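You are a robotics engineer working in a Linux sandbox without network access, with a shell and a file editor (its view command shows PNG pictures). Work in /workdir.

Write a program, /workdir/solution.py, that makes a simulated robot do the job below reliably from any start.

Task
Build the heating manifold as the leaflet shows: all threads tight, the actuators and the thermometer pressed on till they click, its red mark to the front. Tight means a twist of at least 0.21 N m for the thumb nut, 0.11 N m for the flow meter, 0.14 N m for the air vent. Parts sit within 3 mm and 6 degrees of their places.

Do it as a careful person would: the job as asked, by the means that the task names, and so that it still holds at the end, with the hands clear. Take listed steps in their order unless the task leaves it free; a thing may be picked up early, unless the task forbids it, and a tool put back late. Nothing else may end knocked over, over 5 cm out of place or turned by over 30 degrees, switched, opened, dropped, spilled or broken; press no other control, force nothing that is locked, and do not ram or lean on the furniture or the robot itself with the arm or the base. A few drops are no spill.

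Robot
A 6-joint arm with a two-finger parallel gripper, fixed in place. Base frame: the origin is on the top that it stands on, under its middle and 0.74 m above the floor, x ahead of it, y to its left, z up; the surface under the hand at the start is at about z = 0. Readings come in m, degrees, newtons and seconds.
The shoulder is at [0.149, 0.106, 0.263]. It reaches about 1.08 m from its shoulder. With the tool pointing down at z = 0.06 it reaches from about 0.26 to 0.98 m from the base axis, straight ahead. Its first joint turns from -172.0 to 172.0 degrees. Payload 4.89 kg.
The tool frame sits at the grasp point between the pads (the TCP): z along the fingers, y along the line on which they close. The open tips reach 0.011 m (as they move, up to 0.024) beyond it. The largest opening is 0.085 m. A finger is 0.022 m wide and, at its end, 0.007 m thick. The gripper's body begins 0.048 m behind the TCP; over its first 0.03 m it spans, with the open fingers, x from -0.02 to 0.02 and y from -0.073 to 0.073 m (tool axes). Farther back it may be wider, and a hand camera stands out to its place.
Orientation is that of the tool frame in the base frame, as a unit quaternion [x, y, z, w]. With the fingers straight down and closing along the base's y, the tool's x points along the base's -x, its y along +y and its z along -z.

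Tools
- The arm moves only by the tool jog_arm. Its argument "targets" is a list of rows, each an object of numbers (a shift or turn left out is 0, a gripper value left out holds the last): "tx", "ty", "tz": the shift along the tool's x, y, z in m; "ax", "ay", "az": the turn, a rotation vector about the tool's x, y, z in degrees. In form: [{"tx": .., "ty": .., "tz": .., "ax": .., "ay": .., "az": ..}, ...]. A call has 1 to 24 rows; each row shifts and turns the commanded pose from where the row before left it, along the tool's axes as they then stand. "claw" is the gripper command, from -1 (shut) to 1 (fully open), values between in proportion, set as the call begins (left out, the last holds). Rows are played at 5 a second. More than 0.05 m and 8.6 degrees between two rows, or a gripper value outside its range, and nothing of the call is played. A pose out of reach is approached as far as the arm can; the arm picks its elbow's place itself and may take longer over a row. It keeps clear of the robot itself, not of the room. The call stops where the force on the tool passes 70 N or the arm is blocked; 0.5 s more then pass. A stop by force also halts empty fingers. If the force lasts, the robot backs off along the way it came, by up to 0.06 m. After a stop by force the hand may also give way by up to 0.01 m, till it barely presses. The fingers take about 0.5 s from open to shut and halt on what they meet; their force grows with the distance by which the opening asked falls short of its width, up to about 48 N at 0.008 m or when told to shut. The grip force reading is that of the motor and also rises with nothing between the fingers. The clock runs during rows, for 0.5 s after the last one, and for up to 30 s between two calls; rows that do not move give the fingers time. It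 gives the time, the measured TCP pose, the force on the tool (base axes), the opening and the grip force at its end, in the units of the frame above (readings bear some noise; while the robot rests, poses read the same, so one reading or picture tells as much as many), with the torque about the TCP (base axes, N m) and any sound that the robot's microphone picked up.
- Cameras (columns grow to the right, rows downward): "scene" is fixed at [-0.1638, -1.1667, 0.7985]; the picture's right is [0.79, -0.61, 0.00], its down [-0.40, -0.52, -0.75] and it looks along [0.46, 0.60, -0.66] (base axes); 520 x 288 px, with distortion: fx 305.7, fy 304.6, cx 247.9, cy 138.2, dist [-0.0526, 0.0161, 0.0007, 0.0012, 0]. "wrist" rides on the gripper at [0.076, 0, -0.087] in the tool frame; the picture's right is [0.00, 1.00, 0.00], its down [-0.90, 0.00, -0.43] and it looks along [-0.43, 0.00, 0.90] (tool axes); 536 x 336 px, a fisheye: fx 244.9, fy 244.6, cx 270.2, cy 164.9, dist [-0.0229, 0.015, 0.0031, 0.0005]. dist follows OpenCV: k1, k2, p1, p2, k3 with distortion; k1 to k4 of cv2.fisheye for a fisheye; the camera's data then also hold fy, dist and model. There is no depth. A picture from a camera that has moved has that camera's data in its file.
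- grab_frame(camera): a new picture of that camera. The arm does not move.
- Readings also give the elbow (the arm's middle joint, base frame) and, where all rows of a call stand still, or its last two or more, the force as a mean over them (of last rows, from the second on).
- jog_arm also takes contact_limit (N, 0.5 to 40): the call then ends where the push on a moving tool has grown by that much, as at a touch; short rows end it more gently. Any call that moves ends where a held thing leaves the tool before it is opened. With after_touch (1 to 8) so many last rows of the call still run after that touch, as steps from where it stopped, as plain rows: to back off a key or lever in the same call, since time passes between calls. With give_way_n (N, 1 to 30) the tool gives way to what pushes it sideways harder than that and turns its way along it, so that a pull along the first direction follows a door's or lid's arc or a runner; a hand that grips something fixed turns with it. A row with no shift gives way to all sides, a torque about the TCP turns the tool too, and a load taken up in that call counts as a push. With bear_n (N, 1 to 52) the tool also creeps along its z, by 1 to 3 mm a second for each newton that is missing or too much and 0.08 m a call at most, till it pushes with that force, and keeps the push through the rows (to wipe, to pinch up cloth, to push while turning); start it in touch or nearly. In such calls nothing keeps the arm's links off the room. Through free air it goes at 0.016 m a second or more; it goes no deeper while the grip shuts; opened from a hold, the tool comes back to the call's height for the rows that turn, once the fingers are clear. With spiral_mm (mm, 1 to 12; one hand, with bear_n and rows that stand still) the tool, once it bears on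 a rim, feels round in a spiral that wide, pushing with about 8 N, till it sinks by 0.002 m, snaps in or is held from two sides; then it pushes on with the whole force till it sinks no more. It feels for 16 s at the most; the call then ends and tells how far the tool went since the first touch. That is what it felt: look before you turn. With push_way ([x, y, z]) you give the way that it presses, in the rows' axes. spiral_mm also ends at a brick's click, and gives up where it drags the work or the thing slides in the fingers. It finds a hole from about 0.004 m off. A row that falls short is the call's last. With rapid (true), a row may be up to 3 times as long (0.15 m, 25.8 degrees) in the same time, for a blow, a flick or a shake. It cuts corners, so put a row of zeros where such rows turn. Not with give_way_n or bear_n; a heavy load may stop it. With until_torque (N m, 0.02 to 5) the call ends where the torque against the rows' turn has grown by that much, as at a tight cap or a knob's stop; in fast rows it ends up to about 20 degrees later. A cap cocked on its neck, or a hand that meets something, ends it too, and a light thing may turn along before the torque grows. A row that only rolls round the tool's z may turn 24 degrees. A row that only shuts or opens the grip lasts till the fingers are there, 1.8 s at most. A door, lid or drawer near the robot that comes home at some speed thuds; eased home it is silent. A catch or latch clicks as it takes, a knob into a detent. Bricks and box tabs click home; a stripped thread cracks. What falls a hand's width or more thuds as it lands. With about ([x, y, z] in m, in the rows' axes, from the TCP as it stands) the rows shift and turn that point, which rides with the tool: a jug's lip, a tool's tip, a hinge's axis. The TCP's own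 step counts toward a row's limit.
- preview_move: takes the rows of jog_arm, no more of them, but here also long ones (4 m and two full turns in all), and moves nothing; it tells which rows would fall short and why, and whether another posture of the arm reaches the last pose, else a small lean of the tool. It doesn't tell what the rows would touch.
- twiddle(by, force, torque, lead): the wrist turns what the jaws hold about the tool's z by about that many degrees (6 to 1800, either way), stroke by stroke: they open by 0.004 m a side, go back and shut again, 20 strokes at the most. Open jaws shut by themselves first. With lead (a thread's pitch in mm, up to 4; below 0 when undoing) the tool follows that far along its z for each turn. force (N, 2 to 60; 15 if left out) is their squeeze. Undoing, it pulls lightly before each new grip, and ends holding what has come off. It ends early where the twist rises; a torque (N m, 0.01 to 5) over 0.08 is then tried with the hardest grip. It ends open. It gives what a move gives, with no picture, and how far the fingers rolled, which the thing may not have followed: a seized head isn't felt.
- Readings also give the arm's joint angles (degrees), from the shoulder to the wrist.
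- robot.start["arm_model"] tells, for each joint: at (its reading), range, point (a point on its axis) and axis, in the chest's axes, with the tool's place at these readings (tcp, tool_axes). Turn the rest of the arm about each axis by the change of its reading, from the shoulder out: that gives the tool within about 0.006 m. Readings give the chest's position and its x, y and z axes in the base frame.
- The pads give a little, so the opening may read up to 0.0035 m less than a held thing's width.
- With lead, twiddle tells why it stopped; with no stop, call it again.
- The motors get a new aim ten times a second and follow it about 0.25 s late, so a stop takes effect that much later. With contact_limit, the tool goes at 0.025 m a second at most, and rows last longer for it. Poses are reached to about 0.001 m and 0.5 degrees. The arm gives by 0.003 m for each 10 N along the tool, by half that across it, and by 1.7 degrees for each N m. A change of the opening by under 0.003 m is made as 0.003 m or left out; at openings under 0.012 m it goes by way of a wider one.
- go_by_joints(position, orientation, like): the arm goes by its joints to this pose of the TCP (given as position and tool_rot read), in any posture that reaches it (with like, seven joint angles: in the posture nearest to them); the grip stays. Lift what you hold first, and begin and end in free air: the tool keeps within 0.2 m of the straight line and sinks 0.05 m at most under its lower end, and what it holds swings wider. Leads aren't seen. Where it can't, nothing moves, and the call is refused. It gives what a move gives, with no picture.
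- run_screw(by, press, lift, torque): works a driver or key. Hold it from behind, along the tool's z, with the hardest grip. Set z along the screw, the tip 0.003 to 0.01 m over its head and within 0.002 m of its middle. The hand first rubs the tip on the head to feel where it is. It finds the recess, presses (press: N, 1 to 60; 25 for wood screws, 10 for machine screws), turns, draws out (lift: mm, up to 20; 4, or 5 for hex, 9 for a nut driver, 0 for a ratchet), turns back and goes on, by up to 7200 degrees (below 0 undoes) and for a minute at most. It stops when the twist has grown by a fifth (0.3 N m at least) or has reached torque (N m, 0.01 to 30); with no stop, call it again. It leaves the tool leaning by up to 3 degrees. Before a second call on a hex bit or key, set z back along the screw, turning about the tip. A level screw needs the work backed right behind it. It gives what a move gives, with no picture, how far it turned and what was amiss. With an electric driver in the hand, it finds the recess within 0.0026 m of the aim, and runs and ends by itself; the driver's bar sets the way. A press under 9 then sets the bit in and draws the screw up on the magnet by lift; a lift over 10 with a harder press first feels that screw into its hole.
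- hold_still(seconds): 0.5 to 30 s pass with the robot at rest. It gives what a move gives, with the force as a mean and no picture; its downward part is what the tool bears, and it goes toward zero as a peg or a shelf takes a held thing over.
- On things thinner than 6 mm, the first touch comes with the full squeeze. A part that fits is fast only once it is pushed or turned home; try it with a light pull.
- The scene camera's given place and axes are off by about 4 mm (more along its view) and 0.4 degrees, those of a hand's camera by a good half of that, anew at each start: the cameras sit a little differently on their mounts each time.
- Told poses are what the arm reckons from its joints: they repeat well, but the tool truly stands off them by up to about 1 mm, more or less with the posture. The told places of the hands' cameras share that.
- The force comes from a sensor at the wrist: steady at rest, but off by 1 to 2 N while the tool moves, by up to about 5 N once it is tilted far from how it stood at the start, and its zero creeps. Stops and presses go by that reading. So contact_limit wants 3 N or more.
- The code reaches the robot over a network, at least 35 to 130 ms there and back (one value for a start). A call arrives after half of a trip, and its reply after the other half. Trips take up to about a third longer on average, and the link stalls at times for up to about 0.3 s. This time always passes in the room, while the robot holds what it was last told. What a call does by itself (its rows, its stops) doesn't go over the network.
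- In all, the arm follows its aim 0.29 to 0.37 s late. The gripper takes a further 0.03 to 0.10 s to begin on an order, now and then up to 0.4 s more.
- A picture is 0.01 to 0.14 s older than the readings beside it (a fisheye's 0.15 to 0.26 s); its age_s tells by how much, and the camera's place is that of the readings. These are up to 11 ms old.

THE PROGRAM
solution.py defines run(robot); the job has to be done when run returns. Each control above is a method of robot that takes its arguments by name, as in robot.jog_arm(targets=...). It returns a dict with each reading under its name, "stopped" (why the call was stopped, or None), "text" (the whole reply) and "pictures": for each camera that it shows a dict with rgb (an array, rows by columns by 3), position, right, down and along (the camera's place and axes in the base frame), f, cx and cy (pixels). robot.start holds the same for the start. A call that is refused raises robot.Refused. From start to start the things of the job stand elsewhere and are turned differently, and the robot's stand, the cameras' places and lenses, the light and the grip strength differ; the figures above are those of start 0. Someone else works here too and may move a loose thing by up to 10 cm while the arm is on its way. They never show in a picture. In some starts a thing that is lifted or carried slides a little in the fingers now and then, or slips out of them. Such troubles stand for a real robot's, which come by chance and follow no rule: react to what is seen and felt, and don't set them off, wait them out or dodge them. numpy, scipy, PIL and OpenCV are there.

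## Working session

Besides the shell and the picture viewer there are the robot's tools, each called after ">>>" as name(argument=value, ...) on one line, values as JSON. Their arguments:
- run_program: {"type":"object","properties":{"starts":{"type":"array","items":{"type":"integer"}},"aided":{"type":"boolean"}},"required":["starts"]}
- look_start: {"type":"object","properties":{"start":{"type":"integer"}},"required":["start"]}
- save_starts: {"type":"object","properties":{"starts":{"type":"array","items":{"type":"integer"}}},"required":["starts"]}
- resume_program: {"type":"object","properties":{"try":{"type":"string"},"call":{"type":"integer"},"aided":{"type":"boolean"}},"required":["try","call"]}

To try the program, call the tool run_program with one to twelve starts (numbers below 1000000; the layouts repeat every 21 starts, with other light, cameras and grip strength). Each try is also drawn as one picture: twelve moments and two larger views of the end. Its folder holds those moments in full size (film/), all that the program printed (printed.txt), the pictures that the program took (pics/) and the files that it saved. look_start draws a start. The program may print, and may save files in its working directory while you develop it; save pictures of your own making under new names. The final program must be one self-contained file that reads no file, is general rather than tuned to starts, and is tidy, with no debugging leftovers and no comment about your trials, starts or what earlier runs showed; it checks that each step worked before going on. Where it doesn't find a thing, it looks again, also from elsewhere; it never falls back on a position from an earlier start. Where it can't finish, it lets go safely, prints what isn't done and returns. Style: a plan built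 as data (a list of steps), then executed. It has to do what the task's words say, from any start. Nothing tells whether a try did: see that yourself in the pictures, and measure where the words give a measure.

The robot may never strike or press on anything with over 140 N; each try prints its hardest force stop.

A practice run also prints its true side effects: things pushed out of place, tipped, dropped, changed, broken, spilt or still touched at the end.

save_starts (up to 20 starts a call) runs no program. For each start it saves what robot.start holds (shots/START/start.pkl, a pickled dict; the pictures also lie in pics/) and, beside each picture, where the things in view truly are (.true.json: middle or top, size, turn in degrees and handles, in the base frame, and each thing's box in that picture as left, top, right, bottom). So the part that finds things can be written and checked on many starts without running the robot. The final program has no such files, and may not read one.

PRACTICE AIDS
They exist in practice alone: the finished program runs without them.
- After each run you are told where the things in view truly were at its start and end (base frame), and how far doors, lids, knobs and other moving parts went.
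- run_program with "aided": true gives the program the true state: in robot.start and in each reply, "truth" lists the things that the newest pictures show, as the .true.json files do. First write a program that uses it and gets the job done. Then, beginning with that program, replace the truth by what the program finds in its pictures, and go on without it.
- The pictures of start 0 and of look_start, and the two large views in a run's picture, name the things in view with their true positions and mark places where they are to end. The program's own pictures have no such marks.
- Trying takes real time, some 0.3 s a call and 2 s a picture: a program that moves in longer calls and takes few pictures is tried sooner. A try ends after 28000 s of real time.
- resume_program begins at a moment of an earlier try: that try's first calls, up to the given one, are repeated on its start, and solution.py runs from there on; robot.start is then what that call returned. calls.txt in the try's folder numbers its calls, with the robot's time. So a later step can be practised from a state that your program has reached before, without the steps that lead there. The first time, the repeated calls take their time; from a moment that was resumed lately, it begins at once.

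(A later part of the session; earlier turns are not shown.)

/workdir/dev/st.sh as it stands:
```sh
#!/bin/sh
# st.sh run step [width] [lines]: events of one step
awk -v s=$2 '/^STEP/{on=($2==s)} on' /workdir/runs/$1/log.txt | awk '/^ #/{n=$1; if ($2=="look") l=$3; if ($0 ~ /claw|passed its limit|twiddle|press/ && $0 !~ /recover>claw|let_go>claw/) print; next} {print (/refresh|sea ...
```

```bash
cd /workdir; dev/st.sh 020_start15 9 150 34; dev/st.sh 020_start15 10 150 14; dev/st.sh 020_start8 3 140 36; grep -h DROPPED runs/020_start*/log.txt | sed 's/DROPPED //; s/\.0//g; s/, /,/g' | tr '\n' ';'
```

```text
STEP 9 lock ring cpu 103
 v174 r 0.84 [0,-260,23] true-est [-0.7,-0.2,-0.1] tilt 0/0
 #722 t1368 take>claw [-0.8,-261.3,43.4] r84 l0 F [0,0,1] w28.9/17 
 took lean 0 cost 0 in hand [0.7,0,31.4]
DROPPED lock ring 6 18 [8,-204,201]
 #727 t1374 insert>travel>claw [7.6,-204.3,201.6] r80 l0 F [0,0,0] w25.5/0 
!! dropped
 v176 sits no 0.27
 v176 search 2 missing [] lock r 0.79 [-223,-6,11] t0 | lock r 0.70 [-195,-169,11] t0 | lock r 0.85 [-1,-260,23] t0
 v177 r 0.87 [-223,-6,11] true-est [-0.4,-0.5,0] tilt 0/0
 #745 t1396 take>claw [-222.9,-6.7,30.8] r-26 l0 F [0,0,1] w29.6/17 
 took lean 0 cost 0 in hand [0.3,0,30.9]
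 hold [0.3,0.5,30.4] lean 1.0 true-est [-0.2,-0.7,-0.6] tilt 1/0
 host True [44.48,-0.06,41.2] 89.80 true-est [0.2,-1.5,-0.2] tilt 0/0
 #752 t1416 insert>feel_round>press [45.4,25.1,122.5] r-26 l1 F [0,1,7] w29.2/20 the tool went since the first touch: [0.0009,0.0009,-0.002] ; stopped
!! it doesn't go in
 hold [-0.9,0.5,29.8] lean 6.5 true-est [-0.5,-0.2,0.4] tilt 6/4
 host True [44.68,-0.24,41.2] 89.81 true-est [0,-1.3,-0.2] tilt 0/0
 hold [-0.1,0.3,29.4] lean 5.9 true-est [-0.1,-0.8,-0.4] tilt 1/2
 host True [44.7,-0.25,41.2] 89.85 true-est [0,-1.3,-0.2] tilt 0/0
 #767 t1442 insert>feel_round>press [44,23.3,122.1] r18 l5 F [0,2,7] w28.9/20 the tool went since the first touch: [-0.0009,0.0022,-0.0015] ; stopped 
!! it doesn't go in
 v181 r 0.86 [0,250,23] true-est [-0.6,-0.6,-0.1] tilt 0/0
 #784 t1466 take>claw [-0.1,249.7,43.1] r8 l0 F [0,0,1] w28.9/20 
 took lean 0 cost 0 in hand [0.2,0,31.1]
 hold [-0.1,0.5,30.9] lean 0.8 true-est [-0.1,0,-0.2] tilt 1/0
 host True [44.37,-0.22,41.2] 89.72 true-est [0.3,-1.3,-0.2] tilt 0/0
 #793 t1498 insert>feel_round>press [43.7,26.9,123.6] r8 l1 F [-1,0,7] w28.9/21 the tool went since the first touch: [-0.0009,0.0021,-0.0017]
!! it doesn't go in
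 hold [-0.9,0.5,30.9] lean 5.5 true-est [-0.7,-0.1,-0.1] tilt 5/3
 host True [44.32,1.08,41.2] 89.84 true-est [0.3,-0.6,-0.2] tilt 0/0
 #802 t1524 insert>feel_round>press [44.7,25.2,123.3] r6 l4 F [0,0,8] w28.9/20 the tool went since the first touch: [0.0004,0.0007,-0.0015] ; stopped 
!! it doesn't go in
 v184 r 0.86 [0,249,23] true-est [-0.2,-0.9,-0.1] tilt 0/0
STEP 10 lock ring cpu 109
 v187 r 0.86 [0,250,23] true-est [-0.2,-0.3,-0.1] tilt 0/0
 #853 t1636 take>claw [-0.2,249.4,43.2] r8 l0 F [0,0,0] w28.9/21 
 took lean 0 cost 0 in hand [0.4,0,31.2]
DROPPED lock ring 3 15 [-1,250,176]
 #858 t1641 insert>travel>claw [-0.5,250.1,176.4] r8 l0 F [0,0,-1] w25.2/0 
!! dropped
 v189 sits no 0.17
 v189 search 2 missing [] lock r 0.70 [-195,-169,11] t0 | lock r 0.85 [-1,-260,23] t0 | lock r 0.85 [0,251,23] t0
 v190 r 0.76 [-195,-169,16] true-est [0.7,-0.8,-1] tilt 88/90
 v191 r 0.79 [-194,-169,14] true-est [0.1,-0.5,0.6] tilt 89/90
 v192 r 0.79 [-194,-169,14] true-est [0.1,-0.5,0.6] tilt 89/90
 #881 t1675 take>claw [-177.1,-170.4,33.8] r99 l29 F [-1,-1,-1] w28.9/21 
 took lean 60 cost 60 in hand [-15,0,30.8]
STEP 3 clamp strap cpu 29
 v23 r 0.74 [116,455,15] true-est [0.2,0.5,-1.9] tilt 7/5
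 v24 r 0.74 [116,455,13] true-est [-0.5,-0.1,0] tilt 7/5
 v25 r 0.74 [116,455,13] true-est [-0.6,-0.1,0] tilt 7/5
 #126 t200 take>claw [112.3,468.7,32.6] r54 l7 F [0,-1,1] w24.1/37 
 took lean 0 cost 6.0 in hand [-11.9,0,27.2]
DROPPED clamp strap 18 27 [35,30,148]
 #131 t208 insert>travel>claw [35.2,30.6,148.3] r90 l2 F [0,0,0] w14.8/0 
!! dropped
 v27 sits no 0.54
 v27 search 2 missing ['clamp strap'] 
 v32 search 5 missing ['clamp strap'] 
 v38 search 11 missing ['clamp strap'] 
!! it is nowhere to be seen
 v43 search 5 missing ['clamp strap'] 
 v49 search 11 missing ['clamp strap'] 
!! it is nowhere to be seen
 v54 search 5 missing ['clamp strap'] flow m 0.80 [-121,-195,49] t0 | lock r 0.79 [-199,-285,11] t0 | thumb 0.78 [163,-403,20] t0 | thermo 0
 v60 search 11 missing ['clamp strap'] flow m 0.80 [-121,-195,49] t0 | lock r 0.79 [-199,-285,11] t0 | thumb 0.78 [163,-403,20] t0 | thermo 
 v65 search 5 missing ['clamp strap'] 
 v71 search 11 missing ['clamp strap'] 
!! it is nowhere to be seen
 v76 search 5 missing ['clamp strap'] 
 v82 search 11 missing ['clamp strap'] 
!! it is nowhere to be seen
 v87 search 5 missing ['clamp strap'] flow m 0.83 [-121,-195,49] t0 | lock r 0.80 [-199,-284,11] t0 | thumb 0.78 [163,-403,20] t0 | flow m 0
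 v93 search 11 missing ['clamp strap'] flow m 0.83 [-121,-195,49] t0 | lock r 0.80 [-199,-284,11] t0 | thumb 0.78 [163,-403,20] t0 | flow m 
 v98 search 5 missing ['clamp strap'] 
 v104 search 11 missing ['clamp strap'] 
!! it is nowhere to be seen
 v109 search 5 missing ['clamp strap'] 
 v115 search 11 missing ['clamp strap'] 
!! it is nowhere to be seen
 v120 search 5 missing ['clamp strap'] flow m 0.81 [-121,-195,49] t0 | lock r 0.80 [-198,-284,11] t0 | thumb 0.77 [164,-403,20] t0 | lock r 
 v126 search 11 missing ['clamp strap'] flow m 0.81 [-121,-195,49] t0 | lock r 0.80 [-198,-284,11] t0 | thumb 0.77 [164,-403,20] t0 | lock r
 v131 search 5 missing ['clamp strap'] 
thumb nut 4 18 [55,-221,128];thumb nut 14 24 [26,-177,127];lock ring 16 18 [45,27,192];adapter ring 13 20 [-37,-32,173];adapter ring 5 18 [-245,-258,109];valve actuator 11 21 [-59,-166,196];clamp strap 6 15 [-46,314,117];thumb nut 15 19 [21,58,144];flow meter 5 16 [-71,-130,167];flow meter 5 21 [6,222,216];lock ring 6 18 [8,-204,201];lock ring 3 15 [-1,250,176];lock ring 5 15 [-171,-93,159];thermometer 5 20 [113,-167,208];adapter ring 11 26 [66,-187,200];adapter ring 7 10 [-65,-23,137];adapter ring 5 15 [-83,-39,148];valve actuator 6 21 [-83,-295,196];valve actuator 11 18 [-54,-130,194];clamp strap 3 23 [67,406,132];thumb nut 17 23 [28,37,140];flow meter 5 16 [-71,-129,168];flow meter 9 21 [21,102,216];lock ring 5 17 [141,-249,178];lock ring 14 17 [25,-43,186];air vent 8 18 [8,-60,201];thermometer 17 20 [43,77,169];adapter ring 2 14 [1,-249,148];adapter ring 11 13 [-47,-74,139];valve actuator 17 20 [-47,-23,177];clamp strap 12 15 [10,141,138];clamp strap 18 27 [35,30,148];thumb nut 14 19 [4,86,151];flow meter 4 16 [-88,-151,168];lock ring 12 17 [-8,-40,172];thermometer 10 20 [72,-33,209];adapter ring 2 18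 [-2,-327,150];adapter ring 7 13 [-27,-187,131];valve actuator 1 22 [-87,-382,166];valve actuator 5 22 [60,-333,196];valve actuator 9 20 [13,-227,197];
```

```bash
cd /workdir; dev/st.sh 020_start8 4 150 24; dev/st.sh 020_start8 6 150 24; dev/st.sh 020_start8 7 160 24
```

```text
STEP 4 thumb nut cpu 69
 v149 r 0.00 [164,-403,20] true-est [-30.5,4.9,-0.1] tilt 0/0
 v151 r 0.00 [164,-403,20] true-est [-30.5,4.9,-0.1] tilt 0/0
 v151 sits no 0.00
 v151 search 2 missing [] thumb 0.71 [45,-253,22] t21 | thumb 0.82 [134,-398,20] t0
!! it isn't where it was
 v152 r 0.82 [133,-398,20] true-est [-0.1,-0.3,-0.1] tilt 0/0
 v153 r 0.84 [133,-397,20] true-est [-0.1,-0.4,-0.1] tilt 0/0
 v154 r 0.72 [45,-254,20] true-est [0.2,-0.2,-0.1] tilt 0/0
 v155 r 0.76 [45,-254,20] true-est [-0.3,-0.3,-0.1] tilt 0/0
 #531 t637 take>claw [45.3,-253.9,42.8] r-28 l0 F [0,0,0] w27.7/44 
 took lean 0 cost 0 in hand [-0.1,0,30.8]
DROPPED thumb nut 14 19 [4,86,151]
 #536 t645 insert>travel>claw [3.8,86.4,150.8] r-57 l0 F [0,-1,0] w20.4/0 
!! dropped
 v157 sits no 0.32
 v157 search 2 missing [] thumb 0.84 [133,-397,20] t0 | thumb 0.57 [-111,228,27] t91
 v158 r 0.55 [133,-398,20] true-est [-0.2,-0.1,-0.1] tilt 0/0
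 v159 r 0.70 [133,-398,20] true-est [-0.2,-0.2,-0.1] tilt 0/0
 v160 r 0.55 [-111,228,27] true-est [130,-173,3.2] tilt 91/87
 v162 r 0.50 [-111,228,27] true-est [130,-173,3.2] tilt 91/87
 v162 sits no 0.34
 v162 search 2 missing ['thumb nut'] thumb 0.70 [133,-398,20] t0
!! it isn't where it was
STEP 6 flow meter cpu 129
 v200 r 0.78 [-121,-194,49] true-est [-0.2,0.1,0.5] tilt 0/0
 #686 t881 take>claw [-121.4,-194.3,66.8] r-120 l0 F [0,0,0] w20.7/46 
 took lean 0 cost 0 in hand [0,0,47.9]
DROPPED flow meter 4 16 [-88,-151,168]
 #691 t886 insert>travel>claw [-88.4,-151,168] r-107 l0 F [0,-1,0] w12.3/0 
!! dropped
 v202 sits no 0.00
 v202 search 2 missing [] flow m 0.79 [-61,-195,49] t0 | flow m 0.73 [-1,-195,49] t0 | flow m 0.69 [-112,-261,22] t92
 v203 r 0.80 [-61,-195,49] true-est [-0.5,0.1,0.5] tilt 0/0
 #707 t911 take>claw [-61.3,-194.4,67] r155 l1 F [1,0,0] w20.7/46 
 took lean 0 cost 0 in hand [0.3,0,48.1]
 hold [-0.5,0.8,48.2] lean 1.0 true-est [-0.5,-1.2,0.4] tilt 1/1
 host True [45.28,0.02,41.2] 90.18 true-est [-0.5,-0.3,-0.2] tilt 0/0
 #715 t932 insert>feel_round>press [44.5,25.2,133.8] r-57 l0 F [1,0,7] w20.7/46 the tool went since the first touch: [-0.001,0.001,0.0001] ; stopped i
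 #716 t987 screw>twiddle [45.1,24.9,129] r123 l0 F [1,0,0] w31.6/0 fingers rolled: 900.0 ; strokes: 6
 #717 t1019 screw>twiddle [44.7,24.8,128.4] r72 l1 F [1,0,0] w31.6/0 fingers rolled: 152.0 ; strokes: 4 ; stopped: the twist at the wrist rose to the 
 #718 t1020 screw>claw [44.7,24.8,128.4] r72 l1 F [1,0,0] w31.6/0 
 confirm 0.68 true-est [-0.3,-0.3,0.2] tilt 0/0 
STEP 7 flow meter cpu 133
 v206 r 0.80 [-1,-195,49] true-est [-111.8,-67,-26.5] tilt 0/92
 #726 t1032 take>claw [-0.4,-194.8,66.4] r70 l0 F [1,0,0] w20.7/46 
 took lean 0 cost 0 in hand [-0.5,0,47.5]
 hold [-0.6,0.4,47.4] lean 0.8 true-est [-1.7,48.8,-25.6] tilt 1/0
 host True [44.64,0.31,41.2] 89.89 true-est [0.1,-0.6,-0.2] tilt 0/0
 #737 t1065 insert>feel_round>press [44.6,-25.9,132.1] r-58 l1 F [1,-1,7] w20.7/46 the tool went since the first touch: [-0.0001,-0.0007,-0.001]
!! it doesn't go in
 hold [1.4,1.5,47.8] lean 0.7 true-est [0.7,48.1,-6.7] tilt 1/6
 host True [44.64,0.26,41.2] 89.99 true-est [4.1,-4.5,20.8] tilt 0/6
 #746 t1091 insert>feel_round>press [43.3,-27.1,135.9] r-57 l4 F [0,-1,-1] w20.7/45 the tool went since the first touch: [-0.0027,0.002,-0.0061]
!! it doesn't go in
 #750 t1099 put_down>travel [3.1,244.2,117] r-67 l1 F [0,0,-5] w22.1/46 stopped in row 23: the force on the tool passed its limit at 100 N (the readings are fro
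!! the arm stopped in row 23: the force on the tool passed its limit at 100 N (the readings are from after the stop); 
 hold [1.2,0.4,55.7] lean 0.9 true-est [-32.8,30.3,21.2] tilt 0/9
 host False [43.99,0.26,41.2] 90.16 true-est [-27.2,-13.5,39.8] tilt 0/9
 hold [0.4,0.5,56.1] lean 1.8 true-est [-34.4,31.4,18] tilt 0/3
 host False [43.95,0.67,41.2] 90.22 true-est [-24.1,-14.9,44.8] tilt 0/3
 #767 t1135 insert>feel_round>press [48.8,-26,131.4] r-58 l2 F [3,-1,0] w22.1/46 the tool went since the first touch: [0.0016,-0.0001,-0.0068] ; stopped in row 
 #775 t1147 screw>twiddle [44.3,-24.4,128] r-60 l0 F [0,-1,0] w0.0/37 fingers rolled: 0.0 ; strokes: 0 ; stopped: the jaws are shut,and hold nothing
 #776 t1148 screw>claw [44.3,-24.4,127.9] r-60 l0 F [0,-1,0] w31.9/0 
!! it doesn't come tight
 v214 sits no 0.36
 v214 search 2 missing ['flow meter'] flow m 0.69 [-112,-261,22] t92
```

```bash
cd /workdir; ls; ls src dev; wc -l src/*.py; cat dev/mk.sh
```

```text
__pycache__
dev
pics
runs
shots
solution.py
src
start0
v
dev:
a.py
a1.py
ba.py
base.py
cal.pkl
cal.py
cam.py
cams004.pkl
data.py
dbg.py
drop.py
e.py
e1.py
e2.py
e3.py
e4.py
e5.py
e6.py
e7.py
e8.py
ed.py
f1.py
fit1.py
fit2.py
fit3.py
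leaf.py
lg.sh
lib.py
meas.py
mk.sh
prev.py
sets.py
sheet.py
show.py
st.sh
sv.py
t1.py
t10.py
t11.py
t12.py
t13.py
t2.py
t3.py
t4.py
t5.py
t6.py
t7.py
t8.py
t9.py
vw.py
x_spiral.py

src:
00_head.py
10_geometry.py
20_models.py
25_plan.py
30_vision.py
35_bench.py
40_arm.py
50_planning.py
60_job.py
   12 src/00_head.py
  242 src/10_geometry.py
  109 src/20_models.py
   24 src/25_plan.py
  362 src/30_vision.py
  232 src/35_bench.py
  211 src/40_arm.py
  186 src/50_planning.py
  392 src/60_job.py
 1770 total
#!/bin/sh
cd /workdir; for f in src/*.py "$@"; do cat $f; printf '\n\n'; done > solution.py
```

```bash
cd /workdir; cat src/00_head.py src/10_geometry.py src/20_models.py src/25_plan.py
```

```text
"""Builds the heating manifold as its leaflet shows."""
import contextlib
import copy
import functools
import itertools
import math
from collections import Counter, namedtuple

import cv2
import numpy as np
from scipy.spatial.transform import Rotation

# ---------------------------------------------------------------- geometry
# Lengths are in mm and angles in degrees. A pose is a 4 x 4 matrix.

X, Y, Z = np.eye(3)
RED, BLUE, BRASS, GREY, ANY, WOOD = range(6)


def unit(v):
    return v / np.maximum(np.linalg.norm(v, axis=-1, keepdims=True), 1e-9)


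def wrap(angle):
    return (angle + 180.0) % 360.0 - 180.0


def turn(vector):
    """Rotation matrix of a rotation vector."""
    return cv2.Rodrigues(np.radians(np.asarray(vector, float)))[0]


def turn_of(R):
    return Rotation.from_matrix(R).as_rotvec(degrees=True)


def angle_between(a, b):
    return math.degrees(math.acos(np.clip(unit(a) @ unit(b), -1, 1)))


def swing(a, b):
    """The least rotation that takes direction a to direction b."""
    axis = np.cross(a, b)
    if np.linalg.norm(axis) < 1e-9:
        axis = np.cross(a, X if abs(unit(a)[0]) < 0.9 else Y)
    return turn(unit(axis) * angle_between(a, b))


def heading(v):
    return math.degrees(math.atan2(v[1], v[0]))


def pose(p=(0, 0, 0), R=None):
    T = np.eye(4)
    T[:3, 3] = p
    if R is not None:
        T[:3, :3] = R
    return T


def flat(x, y, z, yaw=0.0):
    return pose((x, y, z), turn(Z * yaw))


def inverse(T):
    return pose(-T[:3, :3].T @ T[:3, 3], T[:3, :3].T)


def apply(T, points):
    return np.asarray(points, float) @ T[:3, :3].T + T[:3, 3]


def shifted(T, shift):
    return pose(T[:3, 3] + shift, T[:3, :3])


def nudged(T, step):
    """T after a shift and a turn about its own origin, both in the outer frame's axes."""
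    return pose(T[:3, 3] + step[:3], turn(step[3:6]) @ T[:3, :3])


def spread(a, b, gap):
    """Evenly spaced values strictly between a and b."""
    n = max(1, round(abs(b - a) / gap))
    return a + (np.arange(n) + 0.5) * (b - a) / n


def lattice(*ranges):
    """The points with whole coordinates in a box."""
    return np.array(list(itertools.product(*(range(low, high + 1) for low, high in ranges))), float)


def slab(origin, rays, low, high):
    """Where rays enter and leave the layer low..high of one coordinate."""
    rays = np.where(np.abs(rays) < 1e-9, 1e-9, rays)
    a, b = (low - origin) / rays, (high - origin) / rays
    return np.minimum(a, b), np.maximum(a, b)


class Block:
    """A box. With drawn=False it hides and blocks things but lends no edges to a fit."""

    def __init__(self, xs, ys, zs, paint=ANY, drawn=True, at=None):
        self.low = np.array([min(xs), min(ys), min(zs)], float)
        self.high = np.array([max(xs), max(ys), max(zs)], float)
        self.paint, self.drawn = paint, drawn
        self.at = np.eye(4) if at is None else at

    def distance(self, points):
        out = np.maximum(self.low - points, points - self.high)
        return np.linalg.norm(np.maximum(out, 0), axis=-1) + np.minimum(out.max(-1), 0)

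    def entry(self, eye, rays, shrink):
        shrink = np.minimum(shrink, (self.high - self.low) / 2)
        near, far = slab(eye, rays, self.low + shrink, self.high - shrink)
        near, far = near.max(-1), far.min(-1)
        return np.where((near < far) & (far > 0), near, np.inf)

    def edges(self, eye, gap):
        points, tangents = [], []
        for k in range(3):
            if self.high[k] - self.low[k] < 2:
                continue
            along = spread(self.low[k] + 0.7, self.high[k] - 0.7, gap)
            i, j = (k + 1) % 3, (k + 2) % 3
            for a in {self.low[i], self.high[i]}:
                for b in {self.low[j], self.high[j]}:
                    line = np.empty((len(along), 3))
                    line[:, k], line[:, i], line[:, j] = along, a, b
                    points.append(line)
                    tangents.append(np.tile(np.eye(3)[k], (len(along), 1)))
        return np.vstack(points), np.vstack(tangents)

    def skin(self, gap):
        ticks = [np.linspace(a, b, max(2, math.ceil((b - a) / gap) + 1)) for a, b in zip(self.low, self.high)]
        grid = np.stack(np.meshgrid(*ticks), -1).reshape(-1, 3)
        return grid[self.distance(grid) > -1e-6]


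class Round:
    """A cylinder or tube along z. rims tells which of its two ends show as edges."""

    def __init__(self, radius, zs, paint=ANY, bore=0.0, rims=(True, True), drawn=True, at=None):
        self.radius, self.bore, self.zs = radius, bore, zs
        self.low, self.high = np.array([-radius, -radius, zs[0]]), np.array([radius, radius, zs[1]])
        self.paint, self.rims, self.drawn = paint, rims, drawn
        self.at = np.eye(4) if at is None else at

    def distance(self, points):
        side = np.hypot(points[..., 0], points[..., 1]) - self.radius
        end = np.maximum(self.zs[0] - points[..., 2], points[..., 2] - self.zs[1])
        return np.hypot(np.maximum(side, 0), np.maximum(end, 0)) + np.minimum(np.maximum(side, end), 0)

    def entry(self, eye, rays, shrink):
        a = rays[:, 0] ** 2 + rays[:, 1] ** 2 + 1e-12
        middle = -(rays[:, :2] @ eye[:2]) / a
        miss = eye[:2] @ eye[:2] - a * middle ** 2
        near, far = slab(eye[2], rays[:, 2], self.zs[0] + shrink, self.zs[1] - shrink)
        half = np.sqrt(np.maximum((self.radius - shrink) ** 2 - miss, 0) / a)
        near, far = np.maximum(near, middle - half), np.minimum(far, middle + half)
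        if self.bore and shrink >= 0:
            half = np.sqrt(np.maximum((self.bore + shrink) ** 2 - miss, 0) / a)
            near = np.where(np.abs(near - middle) < half, middle + half, near)
        return np.where((near < far) & (far > 0), near, np.inf)

    def edges(self, eye, gap):
        points, tangents = [np.empty((0, 3))], [np.empty((0, 3))]
        for z, shows in zip(self.zs, self.rims):
            for radius in (self.radius, self.bore):
                if shows and radius:
                    a = spread(0, 2 * np.pi, min(gap / radius, 0.4))
                    points.append(np.c_[radius * np.cos(a), radius * np.sin(a), np.full(len(a), z)])
                    tangents.append(np.c_[-np.sin(a), np.cos(a), 0 * a])
        off = math.hypot(eye[0], eye[1])
        if off > self.radius + 1 and self.zs[1] - self.zs[0] > 2.5:
            zs = spread(*self.zs, gap)
            for side in (-1, 1):
                a = math.atan2(eye[1], eye[0]) + side * math.acos(self.radius / off)
                points.append(np.c_[np.tile([self.radius * math.cos(a), self.radius * math.sin(a)], (len(zs), 1)), zs])
                tangents.append(np.tile(Z, (len(zs), 1)))
        return np.vstack(points), np.vstack(tangents)

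    def skin(self, gap):
        a = spread(0, 2 * np.pi, min(gap / self.radius, 0.5))
        zs = np.linspace(*self.zs, max(2, math.ceil((self.zs[1] - self.zs[0]) / gap) + 1))
        return np.vstack([np.c_[self.radius * np.cos(a), self.radius * np.sin(a), np.full(len(a), z)] for z in zs])


def placed(solids, T, drawn=True):
    """Copies of the solids, carried along by T."""
    out = [copy.copy(solid) for solid in solids]
    for solid in out:
        solid.at, solid.drawn = T @ solid.at, solid.drawn and drawn
    return out


def skin_of(solids, gap):
    return np.vstack([apply(solid.at, solid.skin(gap)) for solid in solids])


def first_hit(solids, eye, rays, shrink=0.0):
    """For each ray, how far off the first solid is and its index (-1 for none)."""
    depth, index = np.full(len(rays), np.inf), np.full(len(rays), -1)
    for k, solid in enumerate(solids):
        R = solid.at[:3, :3]
        t = solid.entry((eye - solid.at[:3, 3]) @ R, rays @ R, shrink)
        index[t < depth] = k
        depth = np.minimum(depth, t)
    return depth, index


class Crowd:
    """Many solids, with quick ways to single out those that matter."""

    def __init__(self, solids):
        self.solids = list(solids)
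        middles = np.array([apply(solid.at, (solid.low + solid.high) / 2) for solid in self.solids])
        halves = np.array([np.abs(solid.at[:3, :3]) @ (solid.high - solid.low) / 2 for solid in self.solids])
        self.low, self.high = middles - halves, middles + halves

    def _gaps(self, low, high):
        """For each solid, a lower bound on its distance from a box."""
        return np.linalg.norm(np.maximum(np.maximum(self.low - high, low - self.high), 0), axis=-1)

    def in_line(self, eye, point, radius):
        """The solids that may show in front of or behind a ball."""
        line = point + np.arange(-np.linalg.norm(point - eye), 120, 20)[:, None, None] * unit(point - eye)
        return [self.solids[k] for k in np.flatnonzero(self._gaps(line, line).min(0) < radius + 10)]

    def _distances(self, k, points):
        solid = self.solids[k]
        return solid.distance((points - solid.at[:3, 3]) @ solid.at[:3, :3])

    def room(self, points):
        """For each point, its distance from the nearest solid."""
        return np.min([self._distances(k, points) for k in range(len(self.solids))], axis=0)

    def tops(self, points, below):
        """For each point, the top of the highest solid over or under it that ends below some height."""
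        heights = np.zeros(len(points))
        near = np.all((self.low < points.max(0))[:, :2] & (self.high > points.min(0))[:, :2], axis=1)
        for k in np.flatnonzero(near & (self.high[:, 2] < below)):
            over = self._distances(k, points * (1, 1, 0) + Z * self.high[k, 2]) < 0.2
            heights = np.maximum(heights, over * self.high[k, 2])
        return heights

    def clearance(self, points, enough):
        """The least distance between the points and the solids, up to enough."""
        gaps = self._gaps(points.min(0), points.max(0))
        for k in np.argsort(gaps):
            if gaps[k] > max(enough, 0):
                break
            enough = min(enough, self._distances(k, points).min())
        return enough
# ---------------------------------------------------------------- the things
# The kit's frame lies on the table under the plate's middle, x to the back, y to the left.

def tip_reach(opening):
    """How far the finger tips reach beyond the TCP."""
    return math.sqrt(57.5 ** 2 - (opening / 2 - 5.5) ** 2) - 32.7


def hand_solids(opening, with_camera=True):
    """The hand in the tool frame."""
    y, tip = opening / 2, tip_reach(opening)
    solids = [Block((-20, 20), (-38, 38), (-80, -48))]
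    for s in (-1, 1):
        solids += [Block((-11, 11), (s * y, s * (y + 7.5)), (tip - 38, tip)),
                   Block((-8, 8), (s * y, s * (y + 14)), (tip - 38, tip - 17)),
                   Block((-19, 19), (s * y, s * (y + 16)), (-50, tip - 38)),
                   Block((-14, 14), (s * y, s * (y + 32)), (tip - 60, tip - 42)),
                   Block((-19, 19), (s * 20, s * max(66, y + 32)), (-92, tip - 58))]
    if with_camera:
        solids += [Round(40, (-290, -78)), Block((62, 100), (-20, 20), (-120, -80)), Block((-58, -35), (-22, 22), (-128, -82))]
    return solids


BOARD_TOP, CRADLE_TOP, BAR_HEIGHT = 12.0, 35.0, 36.0
TABLE = Block((-430, 362), (-610, 630), (-30, 0))
BOARD = Block((-168, 168), (-430, 448), (0, BOARD_TOP))
RACK = Block((-150, 150), (-209.5, -181.5), (BOARD_TOP, 27), WOOD)
LEAFLET = Block((0, 130), (-200, 225), (0, 315), at=pose((175, 0, 0), turn(Y * 30)))
CRADLES = [Block((x - 12, x + 12), (y - 27, y + 27), (BOARD_TOP, 47), WOOD) for x in (-107, 121) for y in (244.5, 324.5)]
ROBOT_STAND = [Block((-100, 152), (-219, 132), (64, 102)), Round(105, (0, 64)), Round(30, (100, 900), at=pose((-60, -180, 0)))]


def plate_solids():
    solids = [Block((-94.5, 94.5), (-150, 150), (BOARD_TOP, 16), GREY)]
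    for e, paint in ((-1, BLUE), (1, RED)):
        solids += [Block((e * 77, e * 91.3), (-30, 30), (16, 16.01), paint),
                   Block((-71.8, 71.8), (e * 103.2, e * 144.8), (16, 41.2), GREY),
                   Block((-26, 26), (e * 103.2, e * 127), (41.2, 61.3), GREY),
                   Round(3.9, (61.3, 97), GREY, at=pose((0, e * 115, 0)))]
        for f in (-1, 1):
            solids += [Block((e * 63.8, e * 72.1), (f * 103.2, f * 127), (41.2, 52.6), paint),
                       Block((e * 24, e * 31.4), (f * 136.4, f * 145), (41.2, 51), paint),
                       Block((e * 58.5, e * 66), (f * 136.4, f * 145), (41.2, 51), paint)]
    return solids


def bar_solids(paint, first_port, other_ports):
    """A bar lies along x with its union toward +x."""
    lengthwise = pose((0, 0, 18), turn(Y * 90))
    solids = [Block((-135, 135), (-18, 18), (3, 33)), Block((-135, 135), (-15, 15), (0, BAR_HEIGHT), GREY),
              Block((-86.5, 86.5), (-18.05, 18.05), (14.1, 21.9), paint),
              Round(14, (135, 161), BRASS, drawn=False, at=lengthwise), Round(12, (-141, -135), BRASS, drawn=False, at=lengthwise)]
    solids += [Block((x - 1.7, x + 1.7), (-15.05, 15.05), (30, BAR_HEIGHT + 0.05), paint) for x in (-98.4, 96.3)]
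    for x in (75, 25, -25, -75):
        solids += placed(first_port if x == 75 else other_ports, pose((x, 0, BAR_HEIGHT)))
        solids += [Round(9, (-18, 0), BRASS, drawn=False, at=pose((x, 0, 0)))]
    return solids


class Kind:
    """A sort of part, in a frame at the middle of its foot.

    The fingers close along its y, on the stretch hold = (width, from z, to z). symmetry is the least
    turn about z that leaves it alike (0: any); a reversible part is the same upside down. marks are
    regions whose colour tells which way round it lies. It is gripped by asking for squeeze less than its
    width, fitted with the hand leaning by most_lean at the most, and may be put down at the tilts in rests."""

    def __init__(self, name, solids, paint, hold, symmetry=0, reversible=False, in_rack=None, marks=(), squeeze=9, most_lean=62, rests=(0,)):
        self.name, self.solids, self.paint, self.hold = name, solids, paint, hold
        self.symmetry, self.reversible, self.in_rack = symmetry, reversible, in_rack
        self.squeeze, self.most_lean, self.rests = squeeze, most_lean, rests
        self.skin = skin_of(solids, 5)
        low, high = self.skin.min(0), self.skin.max(0)
        self.long = high[0] - low[0] > 100
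        self.middle = np.array([0, 0, (max(low[2], 0) + high[2]) / 2])
        self.radius = np.linalg.norm(self.skin - self.middle, axis=1).max()
        self.halo = Block(*zip(low - 4, high + 4)).skin(np.prod(high - low + 8) ** (1 / 3) / 10)
        self.probes = np.vstack([self.halo] + [apply(s.at, (s.low + s.high) / 4 + s.skin(12) / 2) for s in solids if s.paint in (RED, BLUE)]
                                + [mark.skin(3) for mark in marks])
        self.paints = np.array([solid.paint for solid in solids] + [paint])


PLATE = Kind("base plate", plate_solids(), GREY, None, symmetry=360)
BOSS = [Round(11.1, (0, 10), BRASS, bore=8.8)]
VALVE = [Round(14.3, (0, 10), BRASS), Round(12.2, (10, 12), BRASS, rims=(False, True)), Round(1.5, (12, 15), GREY, drawn=False)]
UNION = [Block((146, 158), (-7, 7), (14, 24))]
FLOW_BAR = Kind("flow bar", bar_solids(RED, [Round(8.9, (0, 15.7), BRASS, bore=5.5)], BOSS), GREY, (36, 13, 33), symmetry=360, marks=UNION)
RETURN_BAR = Kind("return bar", bar_solids(BLUE, BOSS, VALVE), GREY, (36, 13, 33), symmetry=360, marks=UNION)
BARS = (FLOW_BAR, RETURN_BAR)
STRAP = Kind("clamp strap", [Block((-67, 67), (-12, 12), (12.5, 12.5), GREY), Round(4.1, (12.5, 12.51), GREY, rims=(False, True)),
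                             Block((-67, 67), (-12, 12), (8, 12.4), GREY, drawn=False)]
             + [Block((e * 64, e * 67), (-12, 12), (0, 8), drawn=False) for e in (-1, 1)], GREY, (24, 3, 12.5), symmetry=180)
NUT = Kind("thumb nut", [Round(8, (0, 6), BRASS, bore=3.8), Round(14.9, (6, 16), BRASS, bore=3.8)], BRASS, (29.5, 6.5, 16),
           most_lean=22, rests=(0, 15, 30, 60, 90, 180))
METER = Kind("flow meter", [Round(8, (0, 8), BRASS, drawn=False), Round(10, (8, 15), BRASS, drawn=False), Round(10.7, (15, 32), GREY),
                            Round(7, (32, 52), GREY, rims=(False, False)), Round(7, (52, 61), rims=(False, True))], GREY, (21.4, 23, 32),
             in_rack=19, most_lean=3, rests=(0, 90))
LOCK_RING = Kind("lock ring", [Round(15, (0, 22), RED, bore=12.3)], RED, (30, 7, 22), reversible=True, squeeze=5, rests=(0, 15, 90))
VENT = Kind("air vent", [Round(8, (0, 8), BRASS), Round(10.3, (8, 16), BRASS, drawn=False), Round(15, (16, 47.6), BRASS),
                         Round(12.8, (47.6, 50), BRASS, rims=(False, True)), Round(4.3, (50, 58), GREY)], BRASS, (30, 31, 47.6),
            in_rack=19, most_lean=3, rests=(0, 90))
THERMOMETER = Kind("thermometer", [Round(5, (0, 14.5), BRASS), Round(20, (14.5, 25)), Round(18.6, (24, 25.2), GREY, rims=(False, True)),
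                                   Round(1.5, (25, 25.4), rims=(False, True))], GREY, (40, 16, 25.2),
                   symmetry=360, in_rack=15, most_lean=22, rests=(44, 60, 75, 180))
ADAPTER = Kind("adapter ring", [Round(21.6, (0, 3), GREY, bore=14.9), Round(17.4, (3, 12), GREY, bore=14.9)], GREY, (34.8, 4.5, 12),
               squeeze=5, most_lean=22, rests=(0, 15, 30, 45, 60, 70, 180))
ACTUATOR = Kind("valve actuator", [Round(21.7, (0, 16), GREY), Round(21.7, (16, 43), GREY, rims=(False, False)),
                                   Round(19.2, (43, 47.4), GREY, rims=(False, True)), Round(8.6, (47.4, 50.6), BLUE)], GREY, (43.4, 26, 43),
                most_lean=52, rests=(0, 15, 90))
# ---------------------------------------------------------------- the plan
# A step brings a part to its seat, given in the frame of its host. Coming down, the part meets what it
# goes over at the height entry above the seat and comes to a halt at halt; from there it may have to be
# screwed or pressed home.

Step = namedtuple("Step", "kind host seat entry halt finish", defaults=(0, None))
Screw = namedtuple("Screw", "lead torque")
Press = namedtuple("Press", "forces")
CLICK = Press((32, 42, 52))
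CIRCUITS = (25, -25, -75)

PLAN = [
    Step(FLOW_BAR, PLATE, flat(45, 0, 41.2, 90), entry=20),
    Step(RETURN_BAR, PLATE, flat(-45, 0, 41.2, 90), entry=20),
    *[Step(STRAP, PLATE, flat(0, y, 69.2), entry=22) for y in (115, -115)],
    *[Step(NUT, PLATE, flat(0, y, 82), entry=15, halt=7.5, finish=Screw(1.25, 0.36)) for y in (115, -115)],
    *[Step(METER, FLOW_BAR, flat(x, 0, 39), entry=7, halt=6, finish=Screw(2, 0.24)) for x in CIRCUITS],
    *[Step(LOCK_RING, FLOW_BAR, flat(x, 0, 36), entry=65) for x in CIRCUITS],
    Step(VENT, RETURN_BAR, flat(75, 0, 39), entry=7, halt=6, finish=Screw(2, 0.28)),
    Step(THERMOMETER, FLOW_BAR, flat(75, 0, 39.7, 90), entry=12, halt=11, finish=CLICK),
    *[Step(ADAPTER, RETURN_BAR, flat(x, 0, 36), entry=15) for x in CIRCUITS],
    *[Step(ACTUATOR, RETURN_BAR, flat(x, 0, 40), entry=11, halt=2, finish=CLICK) for x in CIRCUITS],
]
PARTS = Counter(step.kind for step in PLAN)
```

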